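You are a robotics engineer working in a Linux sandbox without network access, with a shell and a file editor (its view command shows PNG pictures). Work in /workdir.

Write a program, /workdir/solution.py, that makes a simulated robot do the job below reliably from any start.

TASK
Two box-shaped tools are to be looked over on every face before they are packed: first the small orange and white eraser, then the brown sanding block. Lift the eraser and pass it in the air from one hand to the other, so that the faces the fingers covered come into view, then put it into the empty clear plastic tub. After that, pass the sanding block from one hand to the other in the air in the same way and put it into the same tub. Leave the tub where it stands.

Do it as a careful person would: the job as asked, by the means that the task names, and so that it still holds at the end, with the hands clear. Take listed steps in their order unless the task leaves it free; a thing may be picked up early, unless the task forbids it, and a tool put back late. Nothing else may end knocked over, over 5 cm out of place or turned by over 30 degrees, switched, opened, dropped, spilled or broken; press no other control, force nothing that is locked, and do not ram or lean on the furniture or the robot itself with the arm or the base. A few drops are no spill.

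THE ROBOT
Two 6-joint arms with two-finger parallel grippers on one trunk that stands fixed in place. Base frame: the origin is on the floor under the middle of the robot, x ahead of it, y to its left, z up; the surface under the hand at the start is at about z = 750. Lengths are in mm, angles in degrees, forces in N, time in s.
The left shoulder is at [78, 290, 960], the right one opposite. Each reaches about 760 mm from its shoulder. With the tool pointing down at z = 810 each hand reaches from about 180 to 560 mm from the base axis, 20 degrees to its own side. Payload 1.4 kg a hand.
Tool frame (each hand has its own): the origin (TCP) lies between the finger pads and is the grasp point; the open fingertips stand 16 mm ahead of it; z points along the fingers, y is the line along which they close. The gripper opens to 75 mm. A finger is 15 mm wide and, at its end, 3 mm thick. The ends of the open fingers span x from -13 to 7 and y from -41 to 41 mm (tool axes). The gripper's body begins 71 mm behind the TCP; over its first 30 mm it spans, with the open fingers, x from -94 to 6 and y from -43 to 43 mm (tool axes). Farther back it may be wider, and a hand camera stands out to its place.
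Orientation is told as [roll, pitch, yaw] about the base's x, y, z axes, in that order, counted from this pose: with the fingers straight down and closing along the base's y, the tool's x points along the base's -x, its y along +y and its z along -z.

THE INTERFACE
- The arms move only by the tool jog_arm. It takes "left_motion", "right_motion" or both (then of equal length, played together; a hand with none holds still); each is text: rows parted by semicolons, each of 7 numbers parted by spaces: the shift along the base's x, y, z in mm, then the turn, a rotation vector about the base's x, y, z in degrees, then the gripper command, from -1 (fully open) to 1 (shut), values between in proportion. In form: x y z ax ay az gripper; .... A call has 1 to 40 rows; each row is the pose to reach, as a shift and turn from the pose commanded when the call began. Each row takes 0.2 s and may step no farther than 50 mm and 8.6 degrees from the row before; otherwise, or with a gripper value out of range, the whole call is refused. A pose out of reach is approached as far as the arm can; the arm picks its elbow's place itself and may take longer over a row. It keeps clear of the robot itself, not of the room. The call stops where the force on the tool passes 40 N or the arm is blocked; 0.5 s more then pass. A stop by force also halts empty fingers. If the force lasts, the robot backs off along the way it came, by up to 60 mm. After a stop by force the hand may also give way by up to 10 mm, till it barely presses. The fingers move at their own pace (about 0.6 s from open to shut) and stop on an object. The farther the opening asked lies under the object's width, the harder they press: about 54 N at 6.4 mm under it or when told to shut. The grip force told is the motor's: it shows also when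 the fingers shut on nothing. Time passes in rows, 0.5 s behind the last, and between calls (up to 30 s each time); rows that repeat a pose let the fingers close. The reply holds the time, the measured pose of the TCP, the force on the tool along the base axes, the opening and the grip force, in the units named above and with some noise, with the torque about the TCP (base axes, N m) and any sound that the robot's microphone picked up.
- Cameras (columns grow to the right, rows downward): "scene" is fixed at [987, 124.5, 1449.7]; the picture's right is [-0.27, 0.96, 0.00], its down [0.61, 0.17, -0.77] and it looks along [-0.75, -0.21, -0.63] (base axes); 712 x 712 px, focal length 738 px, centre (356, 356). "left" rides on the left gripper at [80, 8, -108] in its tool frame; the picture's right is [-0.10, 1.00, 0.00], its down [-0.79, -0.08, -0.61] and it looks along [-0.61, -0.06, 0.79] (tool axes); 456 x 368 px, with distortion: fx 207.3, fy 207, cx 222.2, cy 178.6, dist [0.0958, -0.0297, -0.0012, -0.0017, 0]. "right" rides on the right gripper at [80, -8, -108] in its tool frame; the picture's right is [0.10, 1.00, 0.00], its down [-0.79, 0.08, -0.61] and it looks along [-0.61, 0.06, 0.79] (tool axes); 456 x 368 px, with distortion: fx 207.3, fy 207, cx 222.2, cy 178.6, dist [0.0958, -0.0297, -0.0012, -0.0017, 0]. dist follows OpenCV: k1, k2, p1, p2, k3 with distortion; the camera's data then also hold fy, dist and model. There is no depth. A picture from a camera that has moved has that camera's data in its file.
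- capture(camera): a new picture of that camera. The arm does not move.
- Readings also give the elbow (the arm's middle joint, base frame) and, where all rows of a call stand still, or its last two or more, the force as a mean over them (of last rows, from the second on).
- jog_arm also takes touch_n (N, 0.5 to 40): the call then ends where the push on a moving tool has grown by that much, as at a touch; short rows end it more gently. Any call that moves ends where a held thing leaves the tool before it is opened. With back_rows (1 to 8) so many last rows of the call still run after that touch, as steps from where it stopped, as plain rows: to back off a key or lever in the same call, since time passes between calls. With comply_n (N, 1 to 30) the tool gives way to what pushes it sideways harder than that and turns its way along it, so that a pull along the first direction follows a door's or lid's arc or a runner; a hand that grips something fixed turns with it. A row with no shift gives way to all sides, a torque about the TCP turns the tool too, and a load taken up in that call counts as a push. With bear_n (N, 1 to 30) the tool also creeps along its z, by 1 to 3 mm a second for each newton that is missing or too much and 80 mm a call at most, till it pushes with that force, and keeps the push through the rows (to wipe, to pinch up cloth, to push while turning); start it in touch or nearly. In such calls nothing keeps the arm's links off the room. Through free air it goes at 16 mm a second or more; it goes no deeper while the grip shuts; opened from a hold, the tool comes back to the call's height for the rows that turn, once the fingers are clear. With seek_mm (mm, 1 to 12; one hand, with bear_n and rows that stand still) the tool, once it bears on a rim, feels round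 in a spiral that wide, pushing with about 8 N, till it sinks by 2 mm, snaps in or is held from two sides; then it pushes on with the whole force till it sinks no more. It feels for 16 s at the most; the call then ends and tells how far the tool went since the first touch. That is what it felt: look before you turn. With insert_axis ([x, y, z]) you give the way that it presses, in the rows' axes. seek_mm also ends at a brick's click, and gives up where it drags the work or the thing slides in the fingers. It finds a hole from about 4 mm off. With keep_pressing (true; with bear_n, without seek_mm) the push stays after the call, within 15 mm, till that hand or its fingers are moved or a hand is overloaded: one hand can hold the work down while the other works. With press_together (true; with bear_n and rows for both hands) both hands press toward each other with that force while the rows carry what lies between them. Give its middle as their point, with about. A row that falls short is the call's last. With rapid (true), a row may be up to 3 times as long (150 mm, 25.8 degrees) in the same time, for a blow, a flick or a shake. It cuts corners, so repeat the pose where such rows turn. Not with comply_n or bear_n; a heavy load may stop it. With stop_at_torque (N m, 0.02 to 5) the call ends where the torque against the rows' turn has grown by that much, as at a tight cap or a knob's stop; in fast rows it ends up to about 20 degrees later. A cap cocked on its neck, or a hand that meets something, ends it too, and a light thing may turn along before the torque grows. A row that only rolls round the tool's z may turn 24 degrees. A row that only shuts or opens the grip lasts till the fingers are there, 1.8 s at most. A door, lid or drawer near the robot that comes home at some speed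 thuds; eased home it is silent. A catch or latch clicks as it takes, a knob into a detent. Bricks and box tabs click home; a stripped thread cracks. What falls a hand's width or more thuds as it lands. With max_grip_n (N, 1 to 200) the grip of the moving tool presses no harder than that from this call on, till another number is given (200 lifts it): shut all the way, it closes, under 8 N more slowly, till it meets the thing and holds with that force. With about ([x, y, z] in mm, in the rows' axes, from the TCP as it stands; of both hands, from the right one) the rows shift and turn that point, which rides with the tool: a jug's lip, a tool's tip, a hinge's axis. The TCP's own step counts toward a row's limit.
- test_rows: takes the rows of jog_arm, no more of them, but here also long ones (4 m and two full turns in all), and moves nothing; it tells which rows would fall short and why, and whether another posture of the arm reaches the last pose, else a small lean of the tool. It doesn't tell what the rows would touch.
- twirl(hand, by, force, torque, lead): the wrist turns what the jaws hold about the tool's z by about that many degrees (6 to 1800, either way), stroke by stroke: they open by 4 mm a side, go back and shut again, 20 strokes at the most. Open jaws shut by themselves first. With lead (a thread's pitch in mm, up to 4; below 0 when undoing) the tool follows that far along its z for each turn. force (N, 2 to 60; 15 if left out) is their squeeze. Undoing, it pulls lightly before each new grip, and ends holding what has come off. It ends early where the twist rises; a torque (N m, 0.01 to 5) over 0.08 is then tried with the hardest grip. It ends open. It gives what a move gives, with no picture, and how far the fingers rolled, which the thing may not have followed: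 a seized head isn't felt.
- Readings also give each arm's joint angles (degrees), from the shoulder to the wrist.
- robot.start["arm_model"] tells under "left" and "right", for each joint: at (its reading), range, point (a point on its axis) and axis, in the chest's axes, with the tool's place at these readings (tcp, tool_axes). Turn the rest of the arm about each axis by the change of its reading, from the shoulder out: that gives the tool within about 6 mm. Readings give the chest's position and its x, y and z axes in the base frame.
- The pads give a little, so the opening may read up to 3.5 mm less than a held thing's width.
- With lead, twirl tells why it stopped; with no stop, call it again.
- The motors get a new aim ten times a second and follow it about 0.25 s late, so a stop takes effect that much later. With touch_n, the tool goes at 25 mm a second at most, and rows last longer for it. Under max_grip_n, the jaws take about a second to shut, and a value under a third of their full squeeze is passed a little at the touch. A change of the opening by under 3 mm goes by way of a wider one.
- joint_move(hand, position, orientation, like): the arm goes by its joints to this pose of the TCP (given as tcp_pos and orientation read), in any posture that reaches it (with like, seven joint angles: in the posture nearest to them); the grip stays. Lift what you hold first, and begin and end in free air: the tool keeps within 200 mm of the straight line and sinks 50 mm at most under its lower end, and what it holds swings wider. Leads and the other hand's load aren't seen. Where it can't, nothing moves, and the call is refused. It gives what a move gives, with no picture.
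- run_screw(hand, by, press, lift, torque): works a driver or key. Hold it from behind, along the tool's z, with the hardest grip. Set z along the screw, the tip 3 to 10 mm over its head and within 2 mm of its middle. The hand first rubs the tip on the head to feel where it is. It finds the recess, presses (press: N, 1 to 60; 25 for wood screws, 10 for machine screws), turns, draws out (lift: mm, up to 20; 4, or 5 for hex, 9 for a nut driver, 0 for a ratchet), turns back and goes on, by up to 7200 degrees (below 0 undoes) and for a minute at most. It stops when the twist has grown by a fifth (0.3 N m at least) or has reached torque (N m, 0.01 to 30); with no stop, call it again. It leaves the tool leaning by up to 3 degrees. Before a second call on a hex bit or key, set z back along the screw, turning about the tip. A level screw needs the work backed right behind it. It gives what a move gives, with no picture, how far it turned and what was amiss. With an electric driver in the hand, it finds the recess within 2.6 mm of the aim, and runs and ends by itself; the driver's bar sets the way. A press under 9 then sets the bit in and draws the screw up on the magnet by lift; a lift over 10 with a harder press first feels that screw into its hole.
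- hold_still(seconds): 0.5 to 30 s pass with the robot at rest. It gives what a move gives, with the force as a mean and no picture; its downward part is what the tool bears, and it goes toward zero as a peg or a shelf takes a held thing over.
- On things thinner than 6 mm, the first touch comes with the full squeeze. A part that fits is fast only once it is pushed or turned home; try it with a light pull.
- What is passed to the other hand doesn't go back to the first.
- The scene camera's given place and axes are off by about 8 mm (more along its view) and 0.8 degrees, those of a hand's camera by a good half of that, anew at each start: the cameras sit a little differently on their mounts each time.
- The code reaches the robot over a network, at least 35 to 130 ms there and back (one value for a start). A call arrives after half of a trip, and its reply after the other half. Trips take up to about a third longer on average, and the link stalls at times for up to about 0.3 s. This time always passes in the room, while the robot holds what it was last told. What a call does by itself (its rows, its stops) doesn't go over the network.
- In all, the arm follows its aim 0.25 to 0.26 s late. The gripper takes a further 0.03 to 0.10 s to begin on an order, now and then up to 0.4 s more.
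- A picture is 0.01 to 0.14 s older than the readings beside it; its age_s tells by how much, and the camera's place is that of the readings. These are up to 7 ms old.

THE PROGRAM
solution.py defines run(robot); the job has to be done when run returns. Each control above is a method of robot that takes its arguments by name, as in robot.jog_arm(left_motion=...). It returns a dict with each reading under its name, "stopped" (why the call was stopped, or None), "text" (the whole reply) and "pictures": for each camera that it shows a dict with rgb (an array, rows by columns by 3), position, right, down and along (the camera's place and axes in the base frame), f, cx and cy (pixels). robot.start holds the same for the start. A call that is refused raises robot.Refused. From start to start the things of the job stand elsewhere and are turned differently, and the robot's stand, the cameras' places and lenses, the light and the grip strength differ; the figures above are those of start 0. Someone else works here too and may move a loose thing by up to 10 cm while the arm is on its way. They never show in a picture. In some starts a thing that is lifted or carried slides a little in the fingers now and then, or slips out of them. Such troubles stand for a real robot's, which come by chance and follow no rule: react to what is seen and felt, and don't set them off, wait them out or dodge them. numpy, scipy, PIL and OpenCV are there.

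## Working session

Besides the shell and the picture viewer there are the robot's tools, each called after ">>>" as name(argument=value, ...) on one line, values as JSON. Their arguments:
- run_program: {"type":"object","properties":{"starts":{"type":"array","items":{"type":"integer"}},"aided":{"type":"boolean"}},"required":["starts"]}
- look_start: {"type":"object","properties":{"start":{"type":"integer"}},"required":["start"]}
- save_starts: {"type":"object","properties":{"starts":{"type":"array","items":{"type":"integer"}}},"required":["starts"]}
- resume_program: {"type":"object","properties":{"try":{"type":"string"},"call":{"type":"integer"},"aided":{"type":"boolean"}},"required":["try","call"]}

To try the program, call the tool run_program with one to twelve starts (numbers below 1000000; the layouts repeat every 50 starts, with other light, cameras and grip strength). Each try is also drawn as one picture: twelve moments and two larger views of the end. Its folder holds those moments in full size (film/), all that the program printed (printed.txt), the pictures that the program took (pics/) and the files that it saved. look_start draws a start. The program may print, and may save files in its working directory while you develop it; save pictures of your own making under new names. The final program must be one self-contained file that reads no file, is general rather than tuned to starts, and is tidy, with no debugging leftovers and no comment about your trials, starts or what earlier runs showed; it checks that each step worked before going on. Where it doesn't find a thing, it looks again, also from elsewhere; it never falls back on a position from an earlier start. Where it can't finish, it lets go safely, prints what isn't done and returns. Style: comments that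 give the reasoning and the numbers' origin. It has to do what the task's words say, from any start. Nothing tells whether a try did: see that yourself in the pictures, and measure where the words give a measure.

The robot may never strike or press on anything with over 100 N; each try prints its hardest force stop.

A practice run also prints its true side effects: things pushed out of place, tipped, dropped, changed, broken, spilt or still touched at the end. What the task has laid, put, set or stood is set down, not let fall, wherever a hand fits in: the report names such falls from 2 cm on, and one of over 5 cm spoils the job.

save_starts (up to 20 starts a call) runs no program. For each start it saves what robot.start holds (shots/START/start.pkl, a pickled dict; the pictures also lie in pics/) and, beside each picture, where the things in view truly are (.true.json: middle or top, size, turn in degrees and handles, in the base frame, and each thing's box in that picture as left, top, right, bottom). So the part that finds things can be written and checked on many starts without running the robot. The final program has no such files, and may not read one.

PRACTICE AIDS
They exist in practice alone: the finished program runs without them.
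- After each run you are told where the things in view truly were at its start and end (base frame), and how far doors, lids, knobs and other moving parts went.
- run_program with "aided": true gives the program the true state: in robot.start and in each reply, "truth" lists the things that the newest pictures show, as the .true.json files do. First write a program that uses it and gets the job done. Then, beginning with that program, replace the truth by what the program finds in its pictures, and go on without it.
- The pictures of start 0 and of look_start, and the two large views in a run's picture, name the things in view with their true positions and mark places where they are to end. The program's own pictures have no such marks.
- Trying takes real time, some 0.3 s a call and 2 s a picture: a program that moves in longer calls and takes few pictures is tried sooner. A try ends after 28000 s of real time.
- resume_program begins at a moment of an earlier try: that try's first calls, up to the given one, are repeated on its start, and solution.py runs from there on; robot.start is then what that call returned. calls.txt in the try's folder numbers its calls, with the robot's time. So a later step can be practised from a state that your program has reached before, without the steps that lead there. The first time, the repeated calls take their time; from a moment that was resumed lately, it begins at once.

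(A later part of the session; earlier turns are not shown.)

```bash
cd /workdir; ls; cat build.sh; wc -l src/*; cat src/a_head.py src/b_vision.py
```

```text
build.sh
dev
pics
runs
shots
solution.py
src
start0
#!/bin/bash
# build.sh [extra files]: joins the sources into solution.py
cd /workdir; cat src/[a-y]_*.py "$@" > solution.py; python3 -c "import ast;ast.parse(open('/workdir/solution.py').read())"
  130 src/a_head.py
  685 src/b_vision.py
   70 src/c_arm.py
  254 src/c_plan.py
  254 src/d_hand.py
  396 src/e_job.py
 1789 total
"""Pass an eraser and then a sanding block from hand to hand and set both down in a tub.

One hand picks a box up by its two sides, near one end.  The other takes the free end by
top and bottom, so every face that was covered comes into view, and stands the box in the tub.

The arms are soft and their readings are off by some millimetres and degrees, so each grasp
and each setting down is steered by the camera of the hand that does it: an outline model of
the thing is fitted to the picture, which gives the thing's pose relative to the fingers.

Poses are 4 x 4 matrices in the base frame.  Lengths are in mm, angles in radians (written
as so many DEG).  A box's own axes are x along its length, y across it and z through it.
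"""
import contextlib
import itertools

import cv2
import numpy as np
from scipy.ndimage import gaussian_filter1d
from scipy.optimize import differential_evolution
from scipy.spatial.transform import Rotation

DEG = np.pi / 180
X, Y, Z = np.eye(3)
TABLE_Z = 750.0                       # from the robot's description
SIDE = {"left": 1, "right": -1}       # sign of y on each arm's side
OTHER = {"left": "right", "right": "left"}


class Trouble(Exception):
    """A step did not work; the text says which."""


class Misfit(Trouble):
    """A box does not sit in the fingers as the plan needs it to; nothing else has changed."""


# ---------------------------------------------------------------- poses

def rot(vector):
    vector = np.array(vector, float)
    return Rotation.from_rotvec(vector.reshape(-1, 3)).as_matrix().reshape(vector.shape + (3,))


def rotvec(matrix):
    return Rotation.from_matrix(np.array(matrix[..., :3, :3])).as_rotvec()


def true_axes(rounded):
    """The rotation nearest to axes that were told with few digits."""
    return Rotation.from_matrix(rounded).as_matrix()


def pose(axes=np.eye(3), place=(0, 0, 0)):
    """Pose, or stack of poses, from axes and origin."""
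    axes, place = np.asarray(axes, float), np.asarray(place, float)
    result = np.zeros(np.broadcast_shapes(axes.shape[:-2], place.shape[:-1]) + (4, 4))
    result[..., :3, :3], result[..., :3, 3], result[..., 3, 3] = axes, place, 1
    return result


def inverse(p):
    return np.linalg.inv(p)


def carry(p, points):
    """Points given in the frame p (or in each of a stack of frames), told in p's parent frame."""
    return points @ np.swapaxes(p[..., :3, :3], -1, -2) + p[..., None, :3, 3]


def turned(axis, angle):
    """Pose, or stack of poses, that is a pure turn about an axis."""
    return pose(rot(np.multiply.outer(angle, axis)))


def nudged(p, shift=(0, 0, 0), turn=(0, 0, 0)):
    """p shifted along and turned about the parent's axes; the turn is about p's own origin."""
    return pose(rot(turn) @ p[:3, :3], p[:3, 3] + shift)


def difference(a, b):
    """Shift and turn that take pose a to pose b."""
    return b[:3, 3] - a[:3, 3], rotvec(b[:3, :3] @ a[:3, :3].T)


def apart(a, b):
    """The larger of the distance in mm and the angle in degrees between two poses."""
    shift, turn = difference(a, b)
    return max(np.linalg.norm(shift), np.linalg.norm(turn) / DEG)


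def unit(v):
    return v / np.maximum(np.linalg.norm(v, axis=-1, keepdims=True), 1e-9)


def frame(x, z):
    """Axes with this z and with x as near the given one as may be."""
    z = unit(np.array(z, float))
    y = unit(np.cross(z, x))
    return np.column_stack([np.cross(y, z), y, z])


def turn_onto(a, b):
    """Shortest turn that takes the unit vector a to the unit vector b."""
    return unit(np.cross(a, b)) * np.arccos(np.clip(a @ b, -1, 1))


def angle_about(axis, a, b):
    """Angle of the turn about a unit axis that takes direction a toward b; a and b may be stacks."""
    return np.arctan2(np.cross(a, b) @ axis, (a * b).sum(-1) - (a @ axis) * (b @ axis))


def upper_side(p):
    """Index and direction of the axis of p that points most nearly up."""
    index = int(np.argmax(np.abs(p[2, :3])))
    return index, p[:3, index] * np.sign(p[2, index])


DOWN = np.diag([-1.0, 1.0, -1.0])     # tool axes at orientation [0, 0, 0]
RIGHT_ANGLES = np.rint(Rotation.create_group("O").as_matrix())


def squaring(p, axes):
    """The turn by right angles that, put after p, brings its axes nearest to these."""
    return pose(RIGHT_ANGLES[np.argmax(np.einsum("ij,nij->n", p[:3, :3].T @ axes, RIGHT_ANGLES))])


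def shifted(x=0.0, y=0.0, z=0.0):
    """Pose, or stack of poses, that is a pure shift."""
    return pose(place=np.stack(np.broadcast_arrays(x, y, z), -1))


# ---------------------------------------------------------------- the gripper's shape

# Side view of a finger in tool axes: z, x of its slanting back edge, thickness.  The front
# edge is straight, at x = 7.  Tip and body are as described; the rest is measured in pictures.
FINGER = np.array([(16, -6, 3), (2, -19, 5), (-12, -31, 8), (-25, -43, 14),
                   (-45, -72, 23), (-52, -90, 26), (-71, -94, 26)], float)
FINGER_FRONT, FINGER_TIP = 7.0, 16.0
FULL_OPENING = 75.0
PAD = np.array([(x, 0, z) for z, back in ((16, -6), (8, -13), (0, -20)) for x in (back, 0, 7)], float)

# Edges of the left gripper's fingers as its camera sees them, triangulated from pictures at
# several openings: (side in y, outer or inner edge, corners as x, distance from the pad, z).
# The right gripper is the mirror image.
FINGER_EDGES = (
    (-1, 1, [(6.6, 2.6, 14.2), (7.2, 7.0, -13.1), (6.8, 25.1, -54.9), (6.1, 25.7, -62.0)]),
    (-1, -1, [(-3.7, 0.2, 16.1), (-17.5, 0.1, 1.0), (-41.7, 1.6, -26.6)]),
    (1, 1, [(7.6, 2.0, 15.1), (7.4, 7.3, -13.0), (6.3, 23.9, -50.8), (4.5, 24.9, -68.2)]),
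    (1, -1, [(-2.5, -0.1, 13.1), (-16.9, 0.2, -0.2), (-40.8, 1.9, -26.8)]))

# The hand camera, a 20 mm cube standing on its edge, and its stalk: x and z in tool axes.
CAMERA_OUTLINE = ((86, -101), (101, -116), (71, -116), (50, -112), (25, -112))


def corners(low, high):
    return np.array(list(itertools.product(*zip(low, high))), float)


def gripper_pieces(opening):
    """The gripper as convex pieces, each given by its corners in tool axes."""
    pieces = [corners((-94, -45, -101), (FINGER_FRONT, 45, -64))]
    for side in (-1, 1):
        rings = [[(x, side * (opening / 2 + t), z) for x in (back, FINGER_FRONT) for t in (0, thick)]
                 for z, back, thick in FINGER]
        pieces += [np.array(a + b) for a, b in zip(rings, rings[1:])]
    return pieces


def gripper_points(opening, spacing=9):
    """Points along the gripper's edges in tool axes, the fingertips' eight corners first."""
    zs = np.linspace(FINGER_TIP, FINGER[-1, 0], 1 + int(np.ptp(FINGER[:, 0]) / spacing))
    backs, thicks = (np.interp(-zs, -FINGER[:, 0], FINGER[:, i]) for i in (1, 2))
    points = [(x, side * (opening / 2 + t), z) for z, back, thick in zip(zs, backs, thicks)
              for x in (back, FINGER_FRONT) for t in (0, thick) for side in (-1, 1)]
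    points += [(x, y, -71) for x in (-94, -44, FINGER_FRONT) for y in (-43, 0, 43)]
    return np.array(points + [(x, y, z) for x, z in CAMERA_OUTLINE for y in (-19, 19)])


def gripper_distance(points, opening):
    """About how far points in tool axes are from the fingers and the space between them."""
    x, y, z = np.moveaxis(points, -1, 0)
    back, thick = (np.interp(-z, -FINGER[:, 0], FINGER[:, i]) for i in (1, 2))
    return beyond(np.stack([x - FINGER_FRONT, back - x, np.abs(y) - opening / 2 - thick, z - FINGER_TIP], -1))


# ---------------------------------------------------------------- pictures

ORANGE, PALE, DARK = range(3)


class View:
    """A picture, the pose of its camera, and the colour maps in which edges are sought."""

    def __init__(self, picture, camera):
        self.camera = camera
        self.lens = np.array([[picture["f"], 0, picture["cx"]],
                              [0, picture.get("fy", picture["f"]), picture["cy"]], [0, 0, 1]])
        self.dist = np.array(picture.get("dist", np.zeros(5)), float)
        r, g, b = cv2.split(cv2.GaussianBlur(picture["rgb"].astype(np.float32), (0, 0), 0.6))
        # R - G is two to five times as high on cork and sleeve as on the wood and shows
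        # little of the cork's grain; the bound by G - B keeps pure red things out.
        # Blue is low on the wood and high on white rubber and on the tub's plastic.
        orange = np.clip(np.minimum(r - g, 2 * (g - b)), 0, None)
        self.maps = np.array([orange, b, 255 - (r + g + b) / 3])
        self.height, self.width = r.shape
        self.hidden = np.zeros(r.shape, np.uint8)
        self.pivot = None      # a hand camera's pose errs about this point; None for a fixed one
        self.aloft = False     # whether the box that is sought in it is held in the air

    def depth(self, points):
        return (points - self.camera[:3, 3]) @ self.camera[:3, 2]

    def pixels(self, points):
        local = (points - self.camera[:3, 3]) @ self.camera[:3, :3]
        # The lens formula folds back far outside the picture, so such points are held at its rim.
        flat = local[..., :2] / np.maximum(local[..., 2:], 1.0)
        flat /= np.maximum(np.linalg.norm(flat, axis=-1, keepdims=True) / 1.7, 1)
        x, y = flat[..., 0], flat[..., 1]
        k1, k2, p1, p2, k3 = self.dist
        r2 = x * x + y * y
        gain = 1 + r2 * (k1 + r2 * (k2 + r2 * k3))
        bent = np.stack([x * gain + 2 * p1 * x * y + p2 * (r2 + 2 * x * x),
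                         y * gain + 2 * p2 * x * y + p1 * (r2 + 2 * y * y)], -1)
        return bent * np.diag(self.lens)[:2] + self.lens[:2, 2]

    def ray(self, pixel):
        """Line of sight through a pixel, scaled to one mm of depth."""
        flat = cv2.undistortPoints(np.array(pixel, float).reshape(1, 1, 2), self.lens, self.dist)
        return self.camera[:3, :3] @ np.append(flat.ravel(), 1)

    def on_level(self, pixel, z):
        ray = self.ray(pixel)
        return self.camera[:3, 3] + ray * (z - self.camera[2, 3]) / min(ray[2], -1e-3)

    def cover(self, pieces, margin=2):
        """Mask of what these convex pieces hide, widened by a margin in pixels."""
        mask = np.zeros_like(self.hidden)
        for piece in pieces:
            piece = piece[self.depth(piece) > 10]
            if len(piece) >= 3:
                cv2.fillConvexPoly(mask, cv2.convexHull(np.rint(self.pixels(piece)).astype(np.int32)), 1)
        return cv2.dilate(mask, np.ones((2 * margin + 1,) * 2, np.uint8))

    def clear(self, pixels, mask):
        u, v = np.rint(pixels).astype(int).T
        inside = (u > 2) & (v > 2) & (u < self.width - 3) & (v < self.height - 3)
        return inside & (mask[np.clip(v, 0, self.height - 1), np.clip(u, 0, self.width - 1)] == 0)

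    def read(self, colours, pixels):
        """Map values at pixels (samples x places x 2), each sample in its own colour map."""
        values = np.zeros(pixels.shape[:-1], np.float32)
        for colour in np.unique(colours):
            rows = colours == colour
            values[rows] = cv2.remap(self.maps[colour], pixels[rows].astype(np.float32), None,
                                     cv2.INTER_LINEAR, borderMode=cv2.BORDER_REPLICATE)
        return values


# ---------------------------------------------------------------- fitting outlines

STEP, CREASE, LINE = range(3)     # colour falls outward; colour changes either way; a bright line
LINE_WIDTH = 5.0                  # of the tub's rim and of the seam round its floor, as pictured


class Outline:
    """Points on the edges that a model shows to a camera, in the model's own axes.

    inward leads from each point across the face that it borders, to that face's far edge."""

    def __init__(self):
        self.points, self.along, self.inward = (np.zeros((0, 3)) for _ in range(3))
        self.colour, self.kind = np.zeros(0, int), np.zeros(0, int)

    def add(self, start, end, inward, colour, kind, spacing):
        count = max(2, int(round(np.linalg.norm(end - start) / spacing)))
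        share = (np.arange(count)[:, None] + 0.5) / count
        self.points = np.vstack([self.points, start + share * (end - start)])
        self.along = np.vstack([self.along, np.tile(unit(end - start), (count, 1))])
        self.inward = np.vstack([self.inward, np.tile(inward, (count, 1))])
        self.colour = np.append(self.colour, [colour] * count)
        self.kind = np.append(self.kind, [kind] * count)


class Traced:
    """An outline at a pose as it falls in a picture, without the points that are hidden."""

    def __init__(self, view, model, at, in_front=None):
        outline = model.outline(carry(inverse(at), view.camera[None, :3, 3])[0])
        world = carry(at, outline.points)
        pixels = view.pixels(world)
        mask = view.hidden if in_front is None else view.hidden | view.cover(
            [carry(at, piece) for piece in in_front], 3)
        keep = view.clear(pixels, mask) & (view.depth(world) > 20)
        self.share_shown = keep.mean() if len(keep) else 0.0
        self.points, self.pixels = outline.points[keep], pixels[keep]
        self.colour, self.kind = outline.colour[keep], outline.kind[keep]
        # White rubber is paler than the table, but in the air it may be darker than what is behind it.
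        self.either_way = (self.kind == CREASE) | (view.aloft & (self.colour == PALE) & (self.kind == STEP))
        self.along = unit(view.pixels(carry(at, self.points + outline.along[keep])) - self.pixels)
        normal = self.along[:, ::-1] * (1, -1)
        across = ((view.pixels(carry(at, self.points + outline.inward[keep])) - self.pixels)
                  * normal).sum(1)
        self.normal = normal * np.where(across > 0, -1, 1)[:, None]      # points outward
        self.face_width = np.abs(across)
        self.scale = view.lens[0, 0] / view.depth(world[keep])           # pixels per mm

    def contrast(self, view, shifts):
        """How well the outline, moved by each of these pixel shifts, parts thing from ground."""
        use = self.kind != CREASE
        if use.sum() < 6:
            return np.zeros(len(shifts))
        line = (self.kind[use] == LINE)[:, None]
        reach = np.where(line, LINE_WIDTH * self.scale[use, None], 2.5) * self.normal[use]
        middle = self.pixels[use, None] + shifts
        inner, centre, outer = (view.read(self.colour[use], middle + k * reach[:, None])
                                for k in (-1, 0, 1))
        high = np.where(line, centre, inner)
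        low = np.where(line, (inner + outer) / 2, outer)
        # Capped, so that many fair edges count for more than a few strong ones.
        cap = np.where(line, 0.08, np.where(self.colour[use, None] == DARK, 0.04, 0.4))
< truncated lines 340-568 >
..., local):
        return np.min([beyond(np.stack([back - local[..., 0], local[..., 2] - top], -1))
                       for back, top in self.STEPS], 0)


TUB, BOARD = Tub(), Board()


# ---------------------------------------------------------------- finding things

AREA = ((230, -620), (780, 620))      # x and y of what the two arms can reach on the table
# Share of an outline that must lie on edges: where the thing is expected, where it is the
# best of a search, and for a search to end at once.
SEEN, FAIR, SURE = 0.6, 0.7, 0.8


def in_area(point):
    return bool(np.all(point[:2] > AREA[0]) and np.all(point[:2] < AREA[1]))


def orange_spots(view, box):
    """Pixels at the middle of orange patches of about this box's size, cut at many levels."""
    smooth = cv2.GaussianBlur(view.maps[ORANGE], (0, 0), 1.0) * (view.hidden == 0)
    length = box.stretches[0][1] - box.stretches[0][0]
    spots = []
    for level in np.geomspace(110, 9, 12):
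        count, _, stats, middles = cv2.connectedComponentsWithStats((smooth > level).astype(np.uint8))
        for index in np.flatnonzero(stats[1:, cv2.CC_STAT_AREA] > 40) + 1:
            place = view.on_level(middles[index], TABLE_Z + box.size[2] / 2)
            scale = view.lens[0, 0] / max(view.depth(place), 1)
            share = stats[index, cv2.CC_STAT_AREA] / scale ** 2 / (length * box.size[1])
            if in_area(place) and 0.25 < share < 2.0 and all(
                    np.linalg.norm(middles[index] - spot) > 0.15 * length * scale for spot in spots):
                spots.append(middles[index])
    return spots


def track(view, model, guess, prior, reach=0, in_front=None):
    """Fit a thing that is within reach mm of the guess: (quality, pose)."""
    def fit_from(start, first_radii):
        at, quality = refine(view, model, start, prior, in_front, first_radii + (4, 3, 2, 2, 1.5))
        # A fit that goes far against what is known is a look-alike.
        return quality - 0.15 * max(0.0, np.abs(prior(at)).max() - 2.5), at

    starts = [guess]
    if reach:
        facing = guess[:3, np.argmax(np.abs(view.camera[:3, 2] @ guess[:3, :3]))]
        pixels = int(np.clip(reach * view.lens[0, 0] / max(view.depth(guess[:3, 3]), 1), 4, 50))
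        tries = [nudged(guess, turn=angle * DEG * facing) for angle in (-8, -4, 0, 4, 8)]
        starts += [at for _, at in slide(view, model, tries, pixels, in_front=in_front)[:2]]
    # A wide first search mends a guess that is off in depth; a narrow one is not led astray by clutter.
    quality, best = best_of(fit_from(at, radii) for at in starts for radii in ((6,), (20, 14, 9, 6)))
    if reach and quality < SURE:
        # An edge may have caught on its neighbour; a jolt along the thing or the line of sight frees it.
        sight = unit(best[:3, 3] - view.camera[:3, 3])
        jolts = [along * best[:3, 0] + depth * sight for along in (-12, -6, 0, 6, 12) for depth in (-12, 0, 12)]
        return best_of([(quality, best)] + [fit_from(nudged(best, jolt), ()) for jolt in jolts])
    return quality, best


def best_of(fits):
    return max(fits, key=lambda fit: fit[0], default=(0.0, None))


def likeliest(fits):
    """The best fit of a box; of two that are about as good, the one in which it lies flatter."""
    return max(fits, key=lambda fit: fit[0] + 0.04 * upper_side(fit[1])[0], default=(0.0, None))


def refind_box(view, box, guess, floor):
    """Fit a box near a guess from afar, which may have mistaken flat for on its side."""
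    fits = []
    for roll in (0, 90 * DEG):
        at = guess @ turned(X, roll)
        at[2, 3] = floor + box.size[upper_side(at)[0]] / 2
        fits.append(track(view, box, at, resting(view, at, at[2, 3]), 30))
    return likeliest(fits)


def find_offered(view, box, guess, reach, in_front):
    """Fit a box that the other hand holds out: (quality, pose).

    reach tells how many mm it may be from the guess, across the picture and in depth."""
    def likeliest_of(tries, pixels, count):
        found = [(score * likeness(view, box, at, in_front), at)
                 for score, at in slide(view, box, tries, pixels, in_front=in_front)]
        return [at for _, at in sorted(found, key=lambda item: -item[0])[:count]]

    def doubt(at):
        off = difference(guess, at)[0] @ axes / (reach[0], reach[0], reach[1])
        return 0.2 * max(0.0, np.linalg.norm(off) - 0.5) ** 2

    # First the place in the picture, cell by cell, since clutter may have stronger edges; then depth and turn.
    axes = frame(view.camera[:3, 0], guess[:3, 3] - view.camera[:3, 3])
    cells = 28 * np.arange(-(reach[0] // 28), reach[0] // 28 + 1)
    places = likeliest_of([nudged(guess, axes @ shift) for shift in itertools.product(
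        cells, cells, reach[1] * np.array([-0.6, 0, 0.6]))], 16, 4)
    starts = likeliest_of([nudged(at, depth * unit(at[:3, 3] - view.camera[:3, 3]), angle * DEG * axes[:, 2])
                           for at in places for depth in (-20, 0, 20) for angle in (-7, 0, 7)], 6, 4)
    fits = [track(view, box, at, near(pose(guess[:3, :3], at[:3, 3]), 20, 5 * DEG), 8, in_front)
            for at in starts + [guess]]
    return best_of((quality * likeness(view, box, at, in_front) - doubt(at), at) for quality, at in fits)


def sleeve_moves(view, before, at):
    """By how many pixels points on the ends of the held eraser's sleeve have moved since an earlier picture."""
    traced = Traced(view, ERASER, at)
    (now, plain, _), (then, was_plain, _) = (traced.edges(v, 8, any_side=True) for v in (view, before))
    ends = (traced.colour == ORANGE) & np.isin(traced.points[:, 0], ERASER.stretches[0][:2])
    return np.abs(now - then)[ends & (plain > 0.8) & (was_plain > 0.8)]


def grain_moves(view, before, at):
    """By how many pixels patches of the held block's grain have moved up or down since an earlier picture."""
    half, reach = 8, 12
    inside = (view.cover([carry(at, BLOCK.corners)], 0) > view.hidden).astype(np.uint8)
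    inside = cv2.erode(inside, np.ones((2 * half - 1,) * 2), borderValue=0)
    # The logarithm, less its local mean, does not depend on the light.
    logs = (np.log(265 - v.maps[DARK]) for v in (view, before))
    now, then = (cv2.copyMakeBorder(v - cv2.GaussianBlur(v, (0, 0), 2), *4 * [reach + half], cv2.BORDER_CONSTANT)
                 for v in logs)
    spots = cv2.goodFeaturesToTrack(then[reach + half:-reach - half, reach + half:-reach - half], 40, 0.1, half,
                                    mask=inside, blockSize=half)
    moves = []
    for u, v in [] if spots is None else spots[:, 0].astype(int):
        window = np.s_[v:v + 2 * (reach + half), u:u + 2 * (reach + half)]
        patch = then[window][reach:-reach, reach:-reach]
        _, best, _, where = cv2.minMaxLoc(cv2.matchTemplate(now[window], patch, cv2.TM_CCOEFF_NORMED))
        if best > 0.7:
            moves.append(abs(where[1] - reach))
    return moves


def looks_the_same(view, before, box, at):
    """Whether a held box lies at the same pixels as in an earlier picture, whatever is behind it.

    A slide of 2 mm shows as about 2 pixels on the eraser and 4 on the block, which is nearer to the camera."""
    moves, most = (sleeve_moves(view, before, at), 2) if box is ERASER else (grain_moves(view, before, at), 4)
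    looks_the_same.moves = np.round(sorted(moves), 1) #dev
    return len(moves) >= 5 and np.percentile(moves, 80) <= most


def refit_held(view, tool, box, held):
    """Where a box sits between the pads, which leave it free only to slide and turn in their plane.

    Returns (quality, pose in tool axes); the pose stays as it was if none suits the picture."""
    def swung(angle, deeper=0):
        """Its weight draws it out of the fingers and turns it about the patch that the pads press."""
        return tool @ shifted(z=8 + deeper) @ turned(Y, -angle * DEG) @ shifted(z=-8) @ held

    fits = []
    for swing in (0, 25, 50):
        prior = near(swung(swing), np.array([6, 1, 6]), np.array([1, 8, 1]) * DEG, tool[:3, :3])
        tries = [swung(swing + angle, deeper) for angle in (-7, 0, 7, 14) for deeper in (0, 6, 12)]
        starts = [tool @ centred(inverse(tool) @ at) for _, at in slide(view, box, tries, 16, 4)[:4]]
        fits += [refine(view, box, at, prior, None, (8, 6, 4, 3, 2, 2, 1.5)) for at in starts + [swung(swing)]]
    # A small slide is far likelier than a large one, and a turn against its weight is a false fit.
    quality, at = best_of((quality - min((apart(at, swung(0)) / 30) ** 2, 0.2), at) for at, quality in fits
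                          if difference(swung(0), at)[1] @ tool[:3, 1] < 7 * DEG)
    return quality, centred(inverse(tool) @ at) if quality > SEEN else held


def centred(held):
    """A box's pose in tool axes as the shut pads leave it: midway between them and square to them."""
    across = held[:3, np.argmax(np.abs(held[1, :3]))]
    return pose(rot(turn_onto(across * np.sign(across[1]), Y)) @ held[:3, :3], held[:3, 3] * (1, 0, 1))


def likeness(view, box, at, in_front=()):
    """From 0 to 1: whether the box at this pose is more orange than its surroundings, and a pale stretch paler."""
    shown = (view.hidden | view.cover([carry(at, piece) for piece in in_front])) == 0
    outer, wide = (view.cover([carry(at, box.corners)], margin) for margin in (2, 8))
    orange, *pale = (view.cover([carry(at, corners((low, *-box.size[1:] / 2), (high, *box.size[1:] / 2)))], 0) & shown
                     for low, high, _, _ in box.stretches)
    around = (wide > outer) & shown
    if not orange.any() or not around.any():
        return 0.0
    filled = np.mean(view.maps[ORANGE][orange > 0] > 1.2 * np.median(view.maps[ORANGE][around]) + 4)
    # White rubber has over twice the sleeve's blue, even in shadow; a sliver of it tells nothing.
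    paler = [np.median(view.maps[PALE][part > orange]) / (np.median(view.maps[PALE][orange > 0]) + 1)
             for part in pale if (part > orange).sum() > 25]
    return min(1.0, filled / 0.7, *(max(ratio - 1, 0) / 0.6 for ratio in paler))


def find_box(view, box, ruled_out=()):
    """Best fit of a box that lies flat, on a long side or on an end: (quality, pose)."""
    stretch = (box.stretches[0][0] + box.stretches[0][1]) / 2
    turns = np.arange(0, 180 if stretch == 0 else 360, 15) * DEG

    def credit(at):
        """Clutter, above all at the picture's rim, has outlines that fit as well as the true one."""
        return likeness(view, box, at) * min(1.0, Traced(view, box, at).share_shown / 0.8)

    guesses = []
    for spot in orange_spots(view, box):
        for lying in (np.eye(3), rot(90 * DEG * X), rot(90 * DEG * Y)):
            height = TABLE_Z + np.abs(lying[2]) @ box.size / 2
            place = view.on_level(spot, height + stretch * lying[2, 0])
            tries = [pose(rot(turn * Z) @ lying, place) @ pose(place=-stretch * X) for turn in turns]
            reach = 2 * int(np.clip(box.size[0] / 16 * view.lens[0, 0] / view.depth(place), 2, 10))
            guesses += [(score * credit(at), at, height)
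                        for score, at in slide(view, box, tries, reach)[:2]
                        if all(np.linalg.norm(at[:2, 3] - place) > 25 for place in ruled_out)]
    guesses.sort(key=lambda item: -item[0])
    fits = [track(view, box, at, resting(view, at, height)) for _, at, height in guesses[:6]]
    return likeliest((quality * credit(at), at) for quality, at in fits)


def find_tub(view, guess=None, reach=60):
    """Best fit of the tub, anywhere or within reach of a guess: (quality, pose).

    Its rim is first sought in a plan view at rim height."""
    def allowed(places):
        return guess is None or np.linalg.norm(places[..., :2] - guess[:2, 3], axis=-1) < reach

    cell = 2.5
    xs, ys = (np.arange(AREA[0][i] - 60, AREA[1][i], cell) for i in (0, 1))
    grid = np.stack(np.broadcast_arrays(xs[:, None], ys, TABLE_Z + TUB.RIM[3]), -1)
    pixels = view.pixels(grid)
    plan = np.log(view.read(np.full(len(xs), PALE), pixels) + 15)
    lines = cv2.morphologyEx(cv2.GaussianBlur(plan, (0, 0), 0.8), cv2.MORPH_TOPHAT, np.ones((7, 7)))
    lines = np.minimum(lines, 0.15) * view.clear(pixels.reshape(-1, 2), view.hidden).reshape(lines.shape)
    guesses = []
    for turn in np.arange(0, 180, 6) * DEG:
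        ring = np.rint((TUB.ring(TUB.RIM) @ rot(turn * Z).T)[:, ::-1][:, 1:] / cell + 50).astype(np.int32)
        thin, wide = (cv2.polylines(np.zeros((101, 101), np.float32), [ring], True, 1, w) for w in (2, 8))
        score = cv2.filter2D(lines, -1, thin / thin.sum() - wide / wide.sum(), borderType=cv2.BORDER_CONSTANT)
        score *= allowed(grid)
        for _ in range(2):
            i, j = np.unravel_index(np.argmax(score), score.shape)
            guesses.append((score[i, j], pose(rot(turn * Z), (xs[i], ys[j], TABLE_Z))))
            score[max(i - 12, 0):i + 12, max(j - 12, 0):j + 12] = 0
    guesses.sort(key=lambda item: -item[0])
    fits = [track(view, TUB, at, resting(view, at, TABLE_Z)) for _, at in guesses[:6]]
    if guess is not None:
        fits.append(track(view, TUB, guess, resting(view, guess, TABLE_Z), reach / 2))
    return best_of(fit for fit in fits if allowed(fit[1][:3, 3]))


def find_board(view, site, reach, width):
    """The board's pose, if a long step from dark to pale crosses the x axis of site within reach; else None."""
    xs, ys = np.arange(-reach, reach, 2.0), np.arange(-width / 2, width / 2, 5.0)
    # From the robot's side the board's pale flank shows, so there the step is at its lower edge.
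    height = BOARD.UNDERSIDE if (inverse(site) @ view.camera)[0, 3] < 0 else BOARD.STEPS[0][1]
    pixels = view.pixels(carry(site, np.stack(np.broadcast_arrays(xs[:, None], ys, height), -1)))
    plan = np.log(view.read(np.full(len(xs), PALE), pixels) + 15)
    shown = view.clear(pixels.reshape(-1, 2), view.hidden).reshape(plan.shape)
    shown = shown[4:] & shown[:-4]
    # In blue the board is over twice as bright as the wood, and the tub's plastic is not.
    steps = (np.clip((plan[4:] - plan[:-4]) / np.log(2.5), 0, 1) ** 2 * shown).sum(1) / np.maximum(shown.sum(1), 12)
    best = np.argmax(gaussian_filter1d(steps, 1))
    return site @ shifted(x=xs[best + 2]) if steps[best] > 0.35 else None


def fit_mount(picture, given, side, opening):
    """Where a hand's camera truly sits in tool axes, from the fingers in its picture.

    Returns (quality, mount).  The given mount is off by about 4 mm and half a degree."""
    view, fingers = View(picture, given), Fingers(side, opening)
    depths = [pose(place=d * given[:3, 2]) for d in np.arange(-12, 13, 3)]
    spread = [nudged(p, a * given[:3, 0] + b * given[:3, 1]) for p in depths for a in (-5, 0, 5) for b in (-5, 0, 5)]
    doubt = near(given, 4, 0.5 * DEG)
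    fits = [refine(view, fingers, at, lambda p: doubt(inverse(p) @ given), None, (4, 3, 2, 1.5, 1.5))
            for _, at in slide(view, fingers, spread, 4)[:3]]
    at, quality = max(fits, key=lambda fit: fit[1])
    return quality, inverse(at) @ given
```

```bash
cd /workdir; sed -n 205,445p src/b_vision.py
```

```text
        level = gaussian_filter1d(profile, 4, axis=1)
        fall = -gaussian_filter1d(profile, 1.5, axis=1, order=1)
        ridge = -gaussian_filter1d(profile, 3.5, axis=1, order=2)
        response = np.where(line[:, None], ridge, np.where(self.either_way[:, None], abs(fall), fall))
        plain = np.where(line[:, None], 0.002 * level,
                         np.where((self.colour == DARK)[:, None], 1.5, 0.06 * level + 0.4))
        peak = np.zeros(response.shape, bool)
        peak[:, 1:-1] = (response[:, 1:-1] > response[:, :-2]) & (response[:, 1:-1] >= response[:, 2:])
        steps = np.abs(np.arange(-count, count + 1)) / (2 * radius)
        # An edge nearer to the far side of a narrow face belongs to that side.
        peak &= (steps <= 1) & ((line | any_side)[:, None] | (offsets > -self.face_width[:, None] / 2))
        best = np.argmax(np.where(peak, response * np.exp(-steps ** 2), -1), 1).clip(1, 2 * count - 1)
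        rows = np.arange(len(best))
        a, b, c = (response[rows, best + k] for k in (-1, 0, 1))
        fine = np.clip(0.5 * (a - c) / np.minimum(a - 2 * b + c, -1e-6), -0.5, 0.5)
        strength = np.where(peak[rows, best], np.clip(b / plain[rows, best], 0, 1), 0)
        return offsets[rows, best] + fine * pitch, strength, pitch


def slide(view, model, guesses, reach, sideways=None, in_front=None):
    """The guesses, each moved across the picture by up to reach pixels to where it suits best."""
    spans = (np.arange(-span, span + 1, 2.0) for span in (sideways or reach, reach))
    shifts = np.array(list(itertools.product(*spans)))
    found = []
    for guess in guesses:
        score = Traced(view, model, guess, in_front).contrast(view, shifts)
        middle = guess[:3, 3]
        ray = view.ray(view.pixels(middle) + shifts[np.argmax(score)])
        found.append((score.max(), pose(guess[:3, :3], view.camera[:3, 3] + ray * view.depth(middle))))
    return sorted(found, key=lambda item: -item[0])


def refine(view, model, at, prior, in_front, radii):
    """Pull a pose onto the picture's edges.  prior(pose) gives its doubts in standard deviations.

    Returns the pose and the share of the outline that then lies on an edge."""
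    probes = np.diag([0.05] * 3 + [1e-3] * 3)
    for radius in radii:
        traced = Traced(view, model, at, in_front)
        if len(traced.points) < 12:
            return at, 0.0
        offset, strength, pitch = traced.edges(view, radius)
        target = traced.pixels + offset[:, None] * traced.normal

        def misses(p):
            apart = ((view.pixels(carry(p, traced.points)) - target) * traced.normal).sum(1)
            return np.concatenate([apart / (2 * pitch), prior(p)])

        for _ in range(3):
            miss = misses(at)
            slope = np.column_stack([(misses(nudged(at, d[:3], d[3:])) - miss) / d.max() for d in probes])
            weight = np.ones(len(miss))
            weight[:len(offset)] = strength ** 2 / (1 + (miss[:len(offset)] / (0.35 * radius)) ** 2)
            step = -np.linalg.solve(slope.T @ (weight[:, None] * slope) + np.diag([1e-3] * 3 + [1.0] * 3),
                                    slope.T @ (weight * miss))
            at = nudged(at, step[:3], step[3:])
    traced = Traced(view, model, at, in_front)
    use = traced.kind != CREASE
    if use.sum() < 10:
        return at, 0.0
    # The two edges of a face that is seen edge-on blur into one.
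    edge_on = (traced.face_width < 3) & (traced.kind == STEP)
    strength = np.where(edge_on, traced.edges(view, 3, any_side=True)[1], traced.edges(view, 1.5)[1])
    return at, strength[use].mean() * min(1.0, traced.share_shown / 0.3)


def near(guess, shift, turn, axes=np.eye(3)):
    """Prior: the pose is the guess, give or take this shift along and turn about these axes."""
    def prior(p):
        moved, rotated = difference(guess, p)
        return np.concatenate([moved @ axes / shift, rotated @ axes / turn])
    return prior


def resting(view, guess, height):
    """Prior: the thing lies level, with the same side up as the guess and its origin at this height."""
    index, up = upper_side(guess)
    sign = up @ guess[:3, index]
    # The description gives the scene camera's error as 8 mm and 0.8 degrees, a hand's as some
    # mm and 2 to 6 degrees.
    pivot, slack = (view.camera[:3, 3], (8, 1 * DEG)) if view.pivot is None else (view.pivot, (8, 4 * DEG))

    def prior(p):
        normal = sign * p[:3, index]
        rise = (pivot - p[:3, 3]) @ normal - (pivot[2] - height)
        return np.array([rise / slack[0], normal[0] / slack[1], normal[1] / slack[1]])
    return prior


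# ---------------------------------------------------------------- models

def beyond(excess):
    """Signed distance from a box or rectangle, given how far a point is beyond each pair of sides."""
    return np.sqrt((np.maximum(excess, 0) ** 2).sum(-1)) + np.minimum(excess.max(-1), 0)


class Fingers:
    def __init__(self, side, opening):
        self.shape = Outline()
        for finger, outer, edge in FINGER_EDGES:
            sign = finger * SIDE[side]
            points = (np.array(edge) + (0, opening / 2, 0)) * (1, sign, 1)
            for start, end in zip(points, points[1:]):
                self.shape.add(start, end, -20 * outer * sign * Y, DARK, STEP, 2.5)

    def outline(self, eye):
        return self.shape


class Box:
    """A box with rounded edges, made of coloured stretches along its length.

    A stretch is (from x, to x, colour, what its low and high end look like): "face" for an end
    face in the same colour, "edge" where the colour just stops, None where no edge is sought."""

    def __init__(self, name, size, rounding, stretches):
        self.name, self.size, self.rounding, self.stretches = name, np.array(size, float), rounding, stretches
        self.corners = corners(-self.size / 2, self.size / 2)
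        grid = np.array(list(itertools.product(*(np.linspace(-s / 2, s / 2, n)
                                                 for s, n in zip(self.size, (7, 3, 3))))))
        self.points = grid[np.isclose(np.abs(grid), self.size / 2).any(1)]

    def distance(self, local):
        """How far points, given in the box's axes, are from it; below zero inside."""
        return beyond(np.abs(local) - self.size / 2)

    def outline(self, eye):
        shape = Outline()
        for low_x, high_x, colour, ends in self.stretches:
            low, high = -self.size / 2, self.size / 2
            low[0], high[0] = low_x, high_x
            faces = [(axis, sign, ends[sign > 0] if axis == 0 else "face")
                     for axis in range(3) for sign in (-1, 1)]
            for pair in itertools.combinations(faces, 2):
                if pair[0][0] != pair[1][0] and pair[0][2] and pair[1][2]:
                    self._add_edge(shape, eye, low, high, colour, pair)
        return shape

    def _add_edge(self, shape, eye, low, high, colour, pair):
        run = 3 - pair[0][0] - pair[1][0]
        middle, normals, shown, core = (low + high) / 2, [], [], np.zeros(3)
        for axis, sign, look in pair:
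            middle[axis] = high[axis] if sign > 0 else low[axis]
            normals.append(sign * np.eye(3)[axis])
            shown.append(look == "face" and sign * (eye[axis] - middle[axis]) > 0)
            core -= self.rounding * normals[-1]
        if not any(shown):
            return
        along = np.eye(3)[run]
        if all(shown):
            bulge = unit(normals[0] + normals[1])
        else:                           # the line of sight grazes the rounded edge
            bulge = unit(np.cross(along, eye - middle))
            bulge *= np.sign(bulge @ (normals[0] + normals[1]))
        if pair[0][2] == "face":
            middle = middle + core + self.rounding * bulge
        # Of two faces that meet in a crease, the narrower in the picture bounds the search.
        widths = [(high - low)[pair[1 - i][0]] for i in (0, 1)]
        seen = [widths[i] * (unit(eye - middle) @ normals[i]) if shown[i] else np.inf for i in (0, 1)]
        face = int(np.argmin(seen))
        half = along * ((high - low)[run] / 2 - self.rounding - 1)
        # The short edges alone tell where along its length the box is, so they get points more densely.
        shape.add(middle - half, middle + half, -normals[1 - face] * widths[face], colour,
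                  CREASE if all(shown) else STEP, self.size[0] / (56 if run else 28))


# Sizes are those of the things; rounding and the sleeve's ends are measured in pictures.
ERASER = Box("eraser", (62, 22, 12), 0.8,
             [(-29.5, 9.0, ORANGE, ("edge", "edge")), (9.0, 31.0, PALE, (None, "face"))])
BLOCK = Box("sanding block", (110, 62, 30), 2.5, [(-55.0, 55.0, ORANGE, ("face", "face"))])


class Tub:
    """The tub, with its origin under the middle of its floor and x along its length."""
    name = "tub"
    HEIGHT, FLOOR = 70.0, 4.0
    # Half length, half width, corner radius and height of the two pale lines, as pictured.
    RIM, SEAM = (92.5, 62.5, 21.0, 68.0), (82.0, 52.0, 15.0, 2.0)

    def __init__(self):
        self.shape = Outline()
        for line, spacing in ((self.RIM, 7), (self.SEAM, 14)):
            ring = self.ring(line)
            for start, end in zip(ring, np.roll(ring, -1, 0)):
                self.shape.add(start, end, -(start + end) * (0.1, 0.1, 0), PALE, LINE, spacing)

    @staticmethod
    def ring(line):
        length, width, radius, z = line
        points = []
        for quarter, (sx, sy) in enumerate(((1, 1), (-1, 1), (-1, -1), (1, -1))):
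            for angle in (90 * quarter + np.array([0, 45, 90])) * DEG:
                points.append((sx * (length - radius) + radius * np.cos(angle),
                               sy * (width - radius) + radius * np.sin(angle), z))
        return np.array(points)

    def outline(self, eye):
        return self.shape

    def distance(self, local, inside=False):
        """How far points that are to stay inside (or outside) are from the wall; below zero past it."""
        seam, rim = np.array(self.SEAM[:3]), np.array(self.RIM[:3]) - LINE_WIDTH / 2
        wall = seam + np.clip(local[..., 2:] / self.HEIGHT, 0, 1) * (rim - seam)
        out = beyond(np.abs(local[..., :2]) - wall[..., :2] + wall[..., 2:]) - wall[..., 2]
        return beyond(np.stack([-out if inside else out - LINE_WIDTH, local[..., 2] - self.HEIGHT], -1))


class Board:
    """The pale board along the far side of the table, with its origin on the table under its near edge."""
    name = "board"
    # Distance behind the edge and height of the board and of what lies on it, triangulated from pictures.
    STEPS = ((0, 33), (15, 50), (25, 80))
    UNDERSIDE = 23.0

    def distance(self, local):
        return np.min([beyond(np.stack([back - local[..., 0], local[..., 2] - top], -1))
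                       for back, top in self.STEPS], 0)


TUB, BOARD = Tub(), Board()


# ---------------------------------------------------------------- finding things

AREA = ((230, -620), (780, 620))      # x and y of what the two arms can reach on the table
# Share of an outline that must lie on edges: where the thing is expected, where it is the
# best of a search, and for a search to end at once.
SEEN, FAIR, SURE = 0.6, 0.7, 0.8


def in_area(point):
    return bool(np.all(point[:2] > AREA[0]) and np.all(point[:2] < AREA[1]))


def orange_spots(view, box):
    """Pixels at the middle of orange patches of about this box's size, cut at many levels."""
    smooth = cv2.GaussianBlur(view.maps[ORANGE], (0, 0), 1.0) * (view.hidden == 0)
    length = box.stretches[0][1] - box.stretches[0][0]
    spots = []
    for level in np.geomspace(110, 9, 12):
        count, _, stats, middles = cv2.connectedComponentsWithStats((smooth > level).astype(np.uint8))
```

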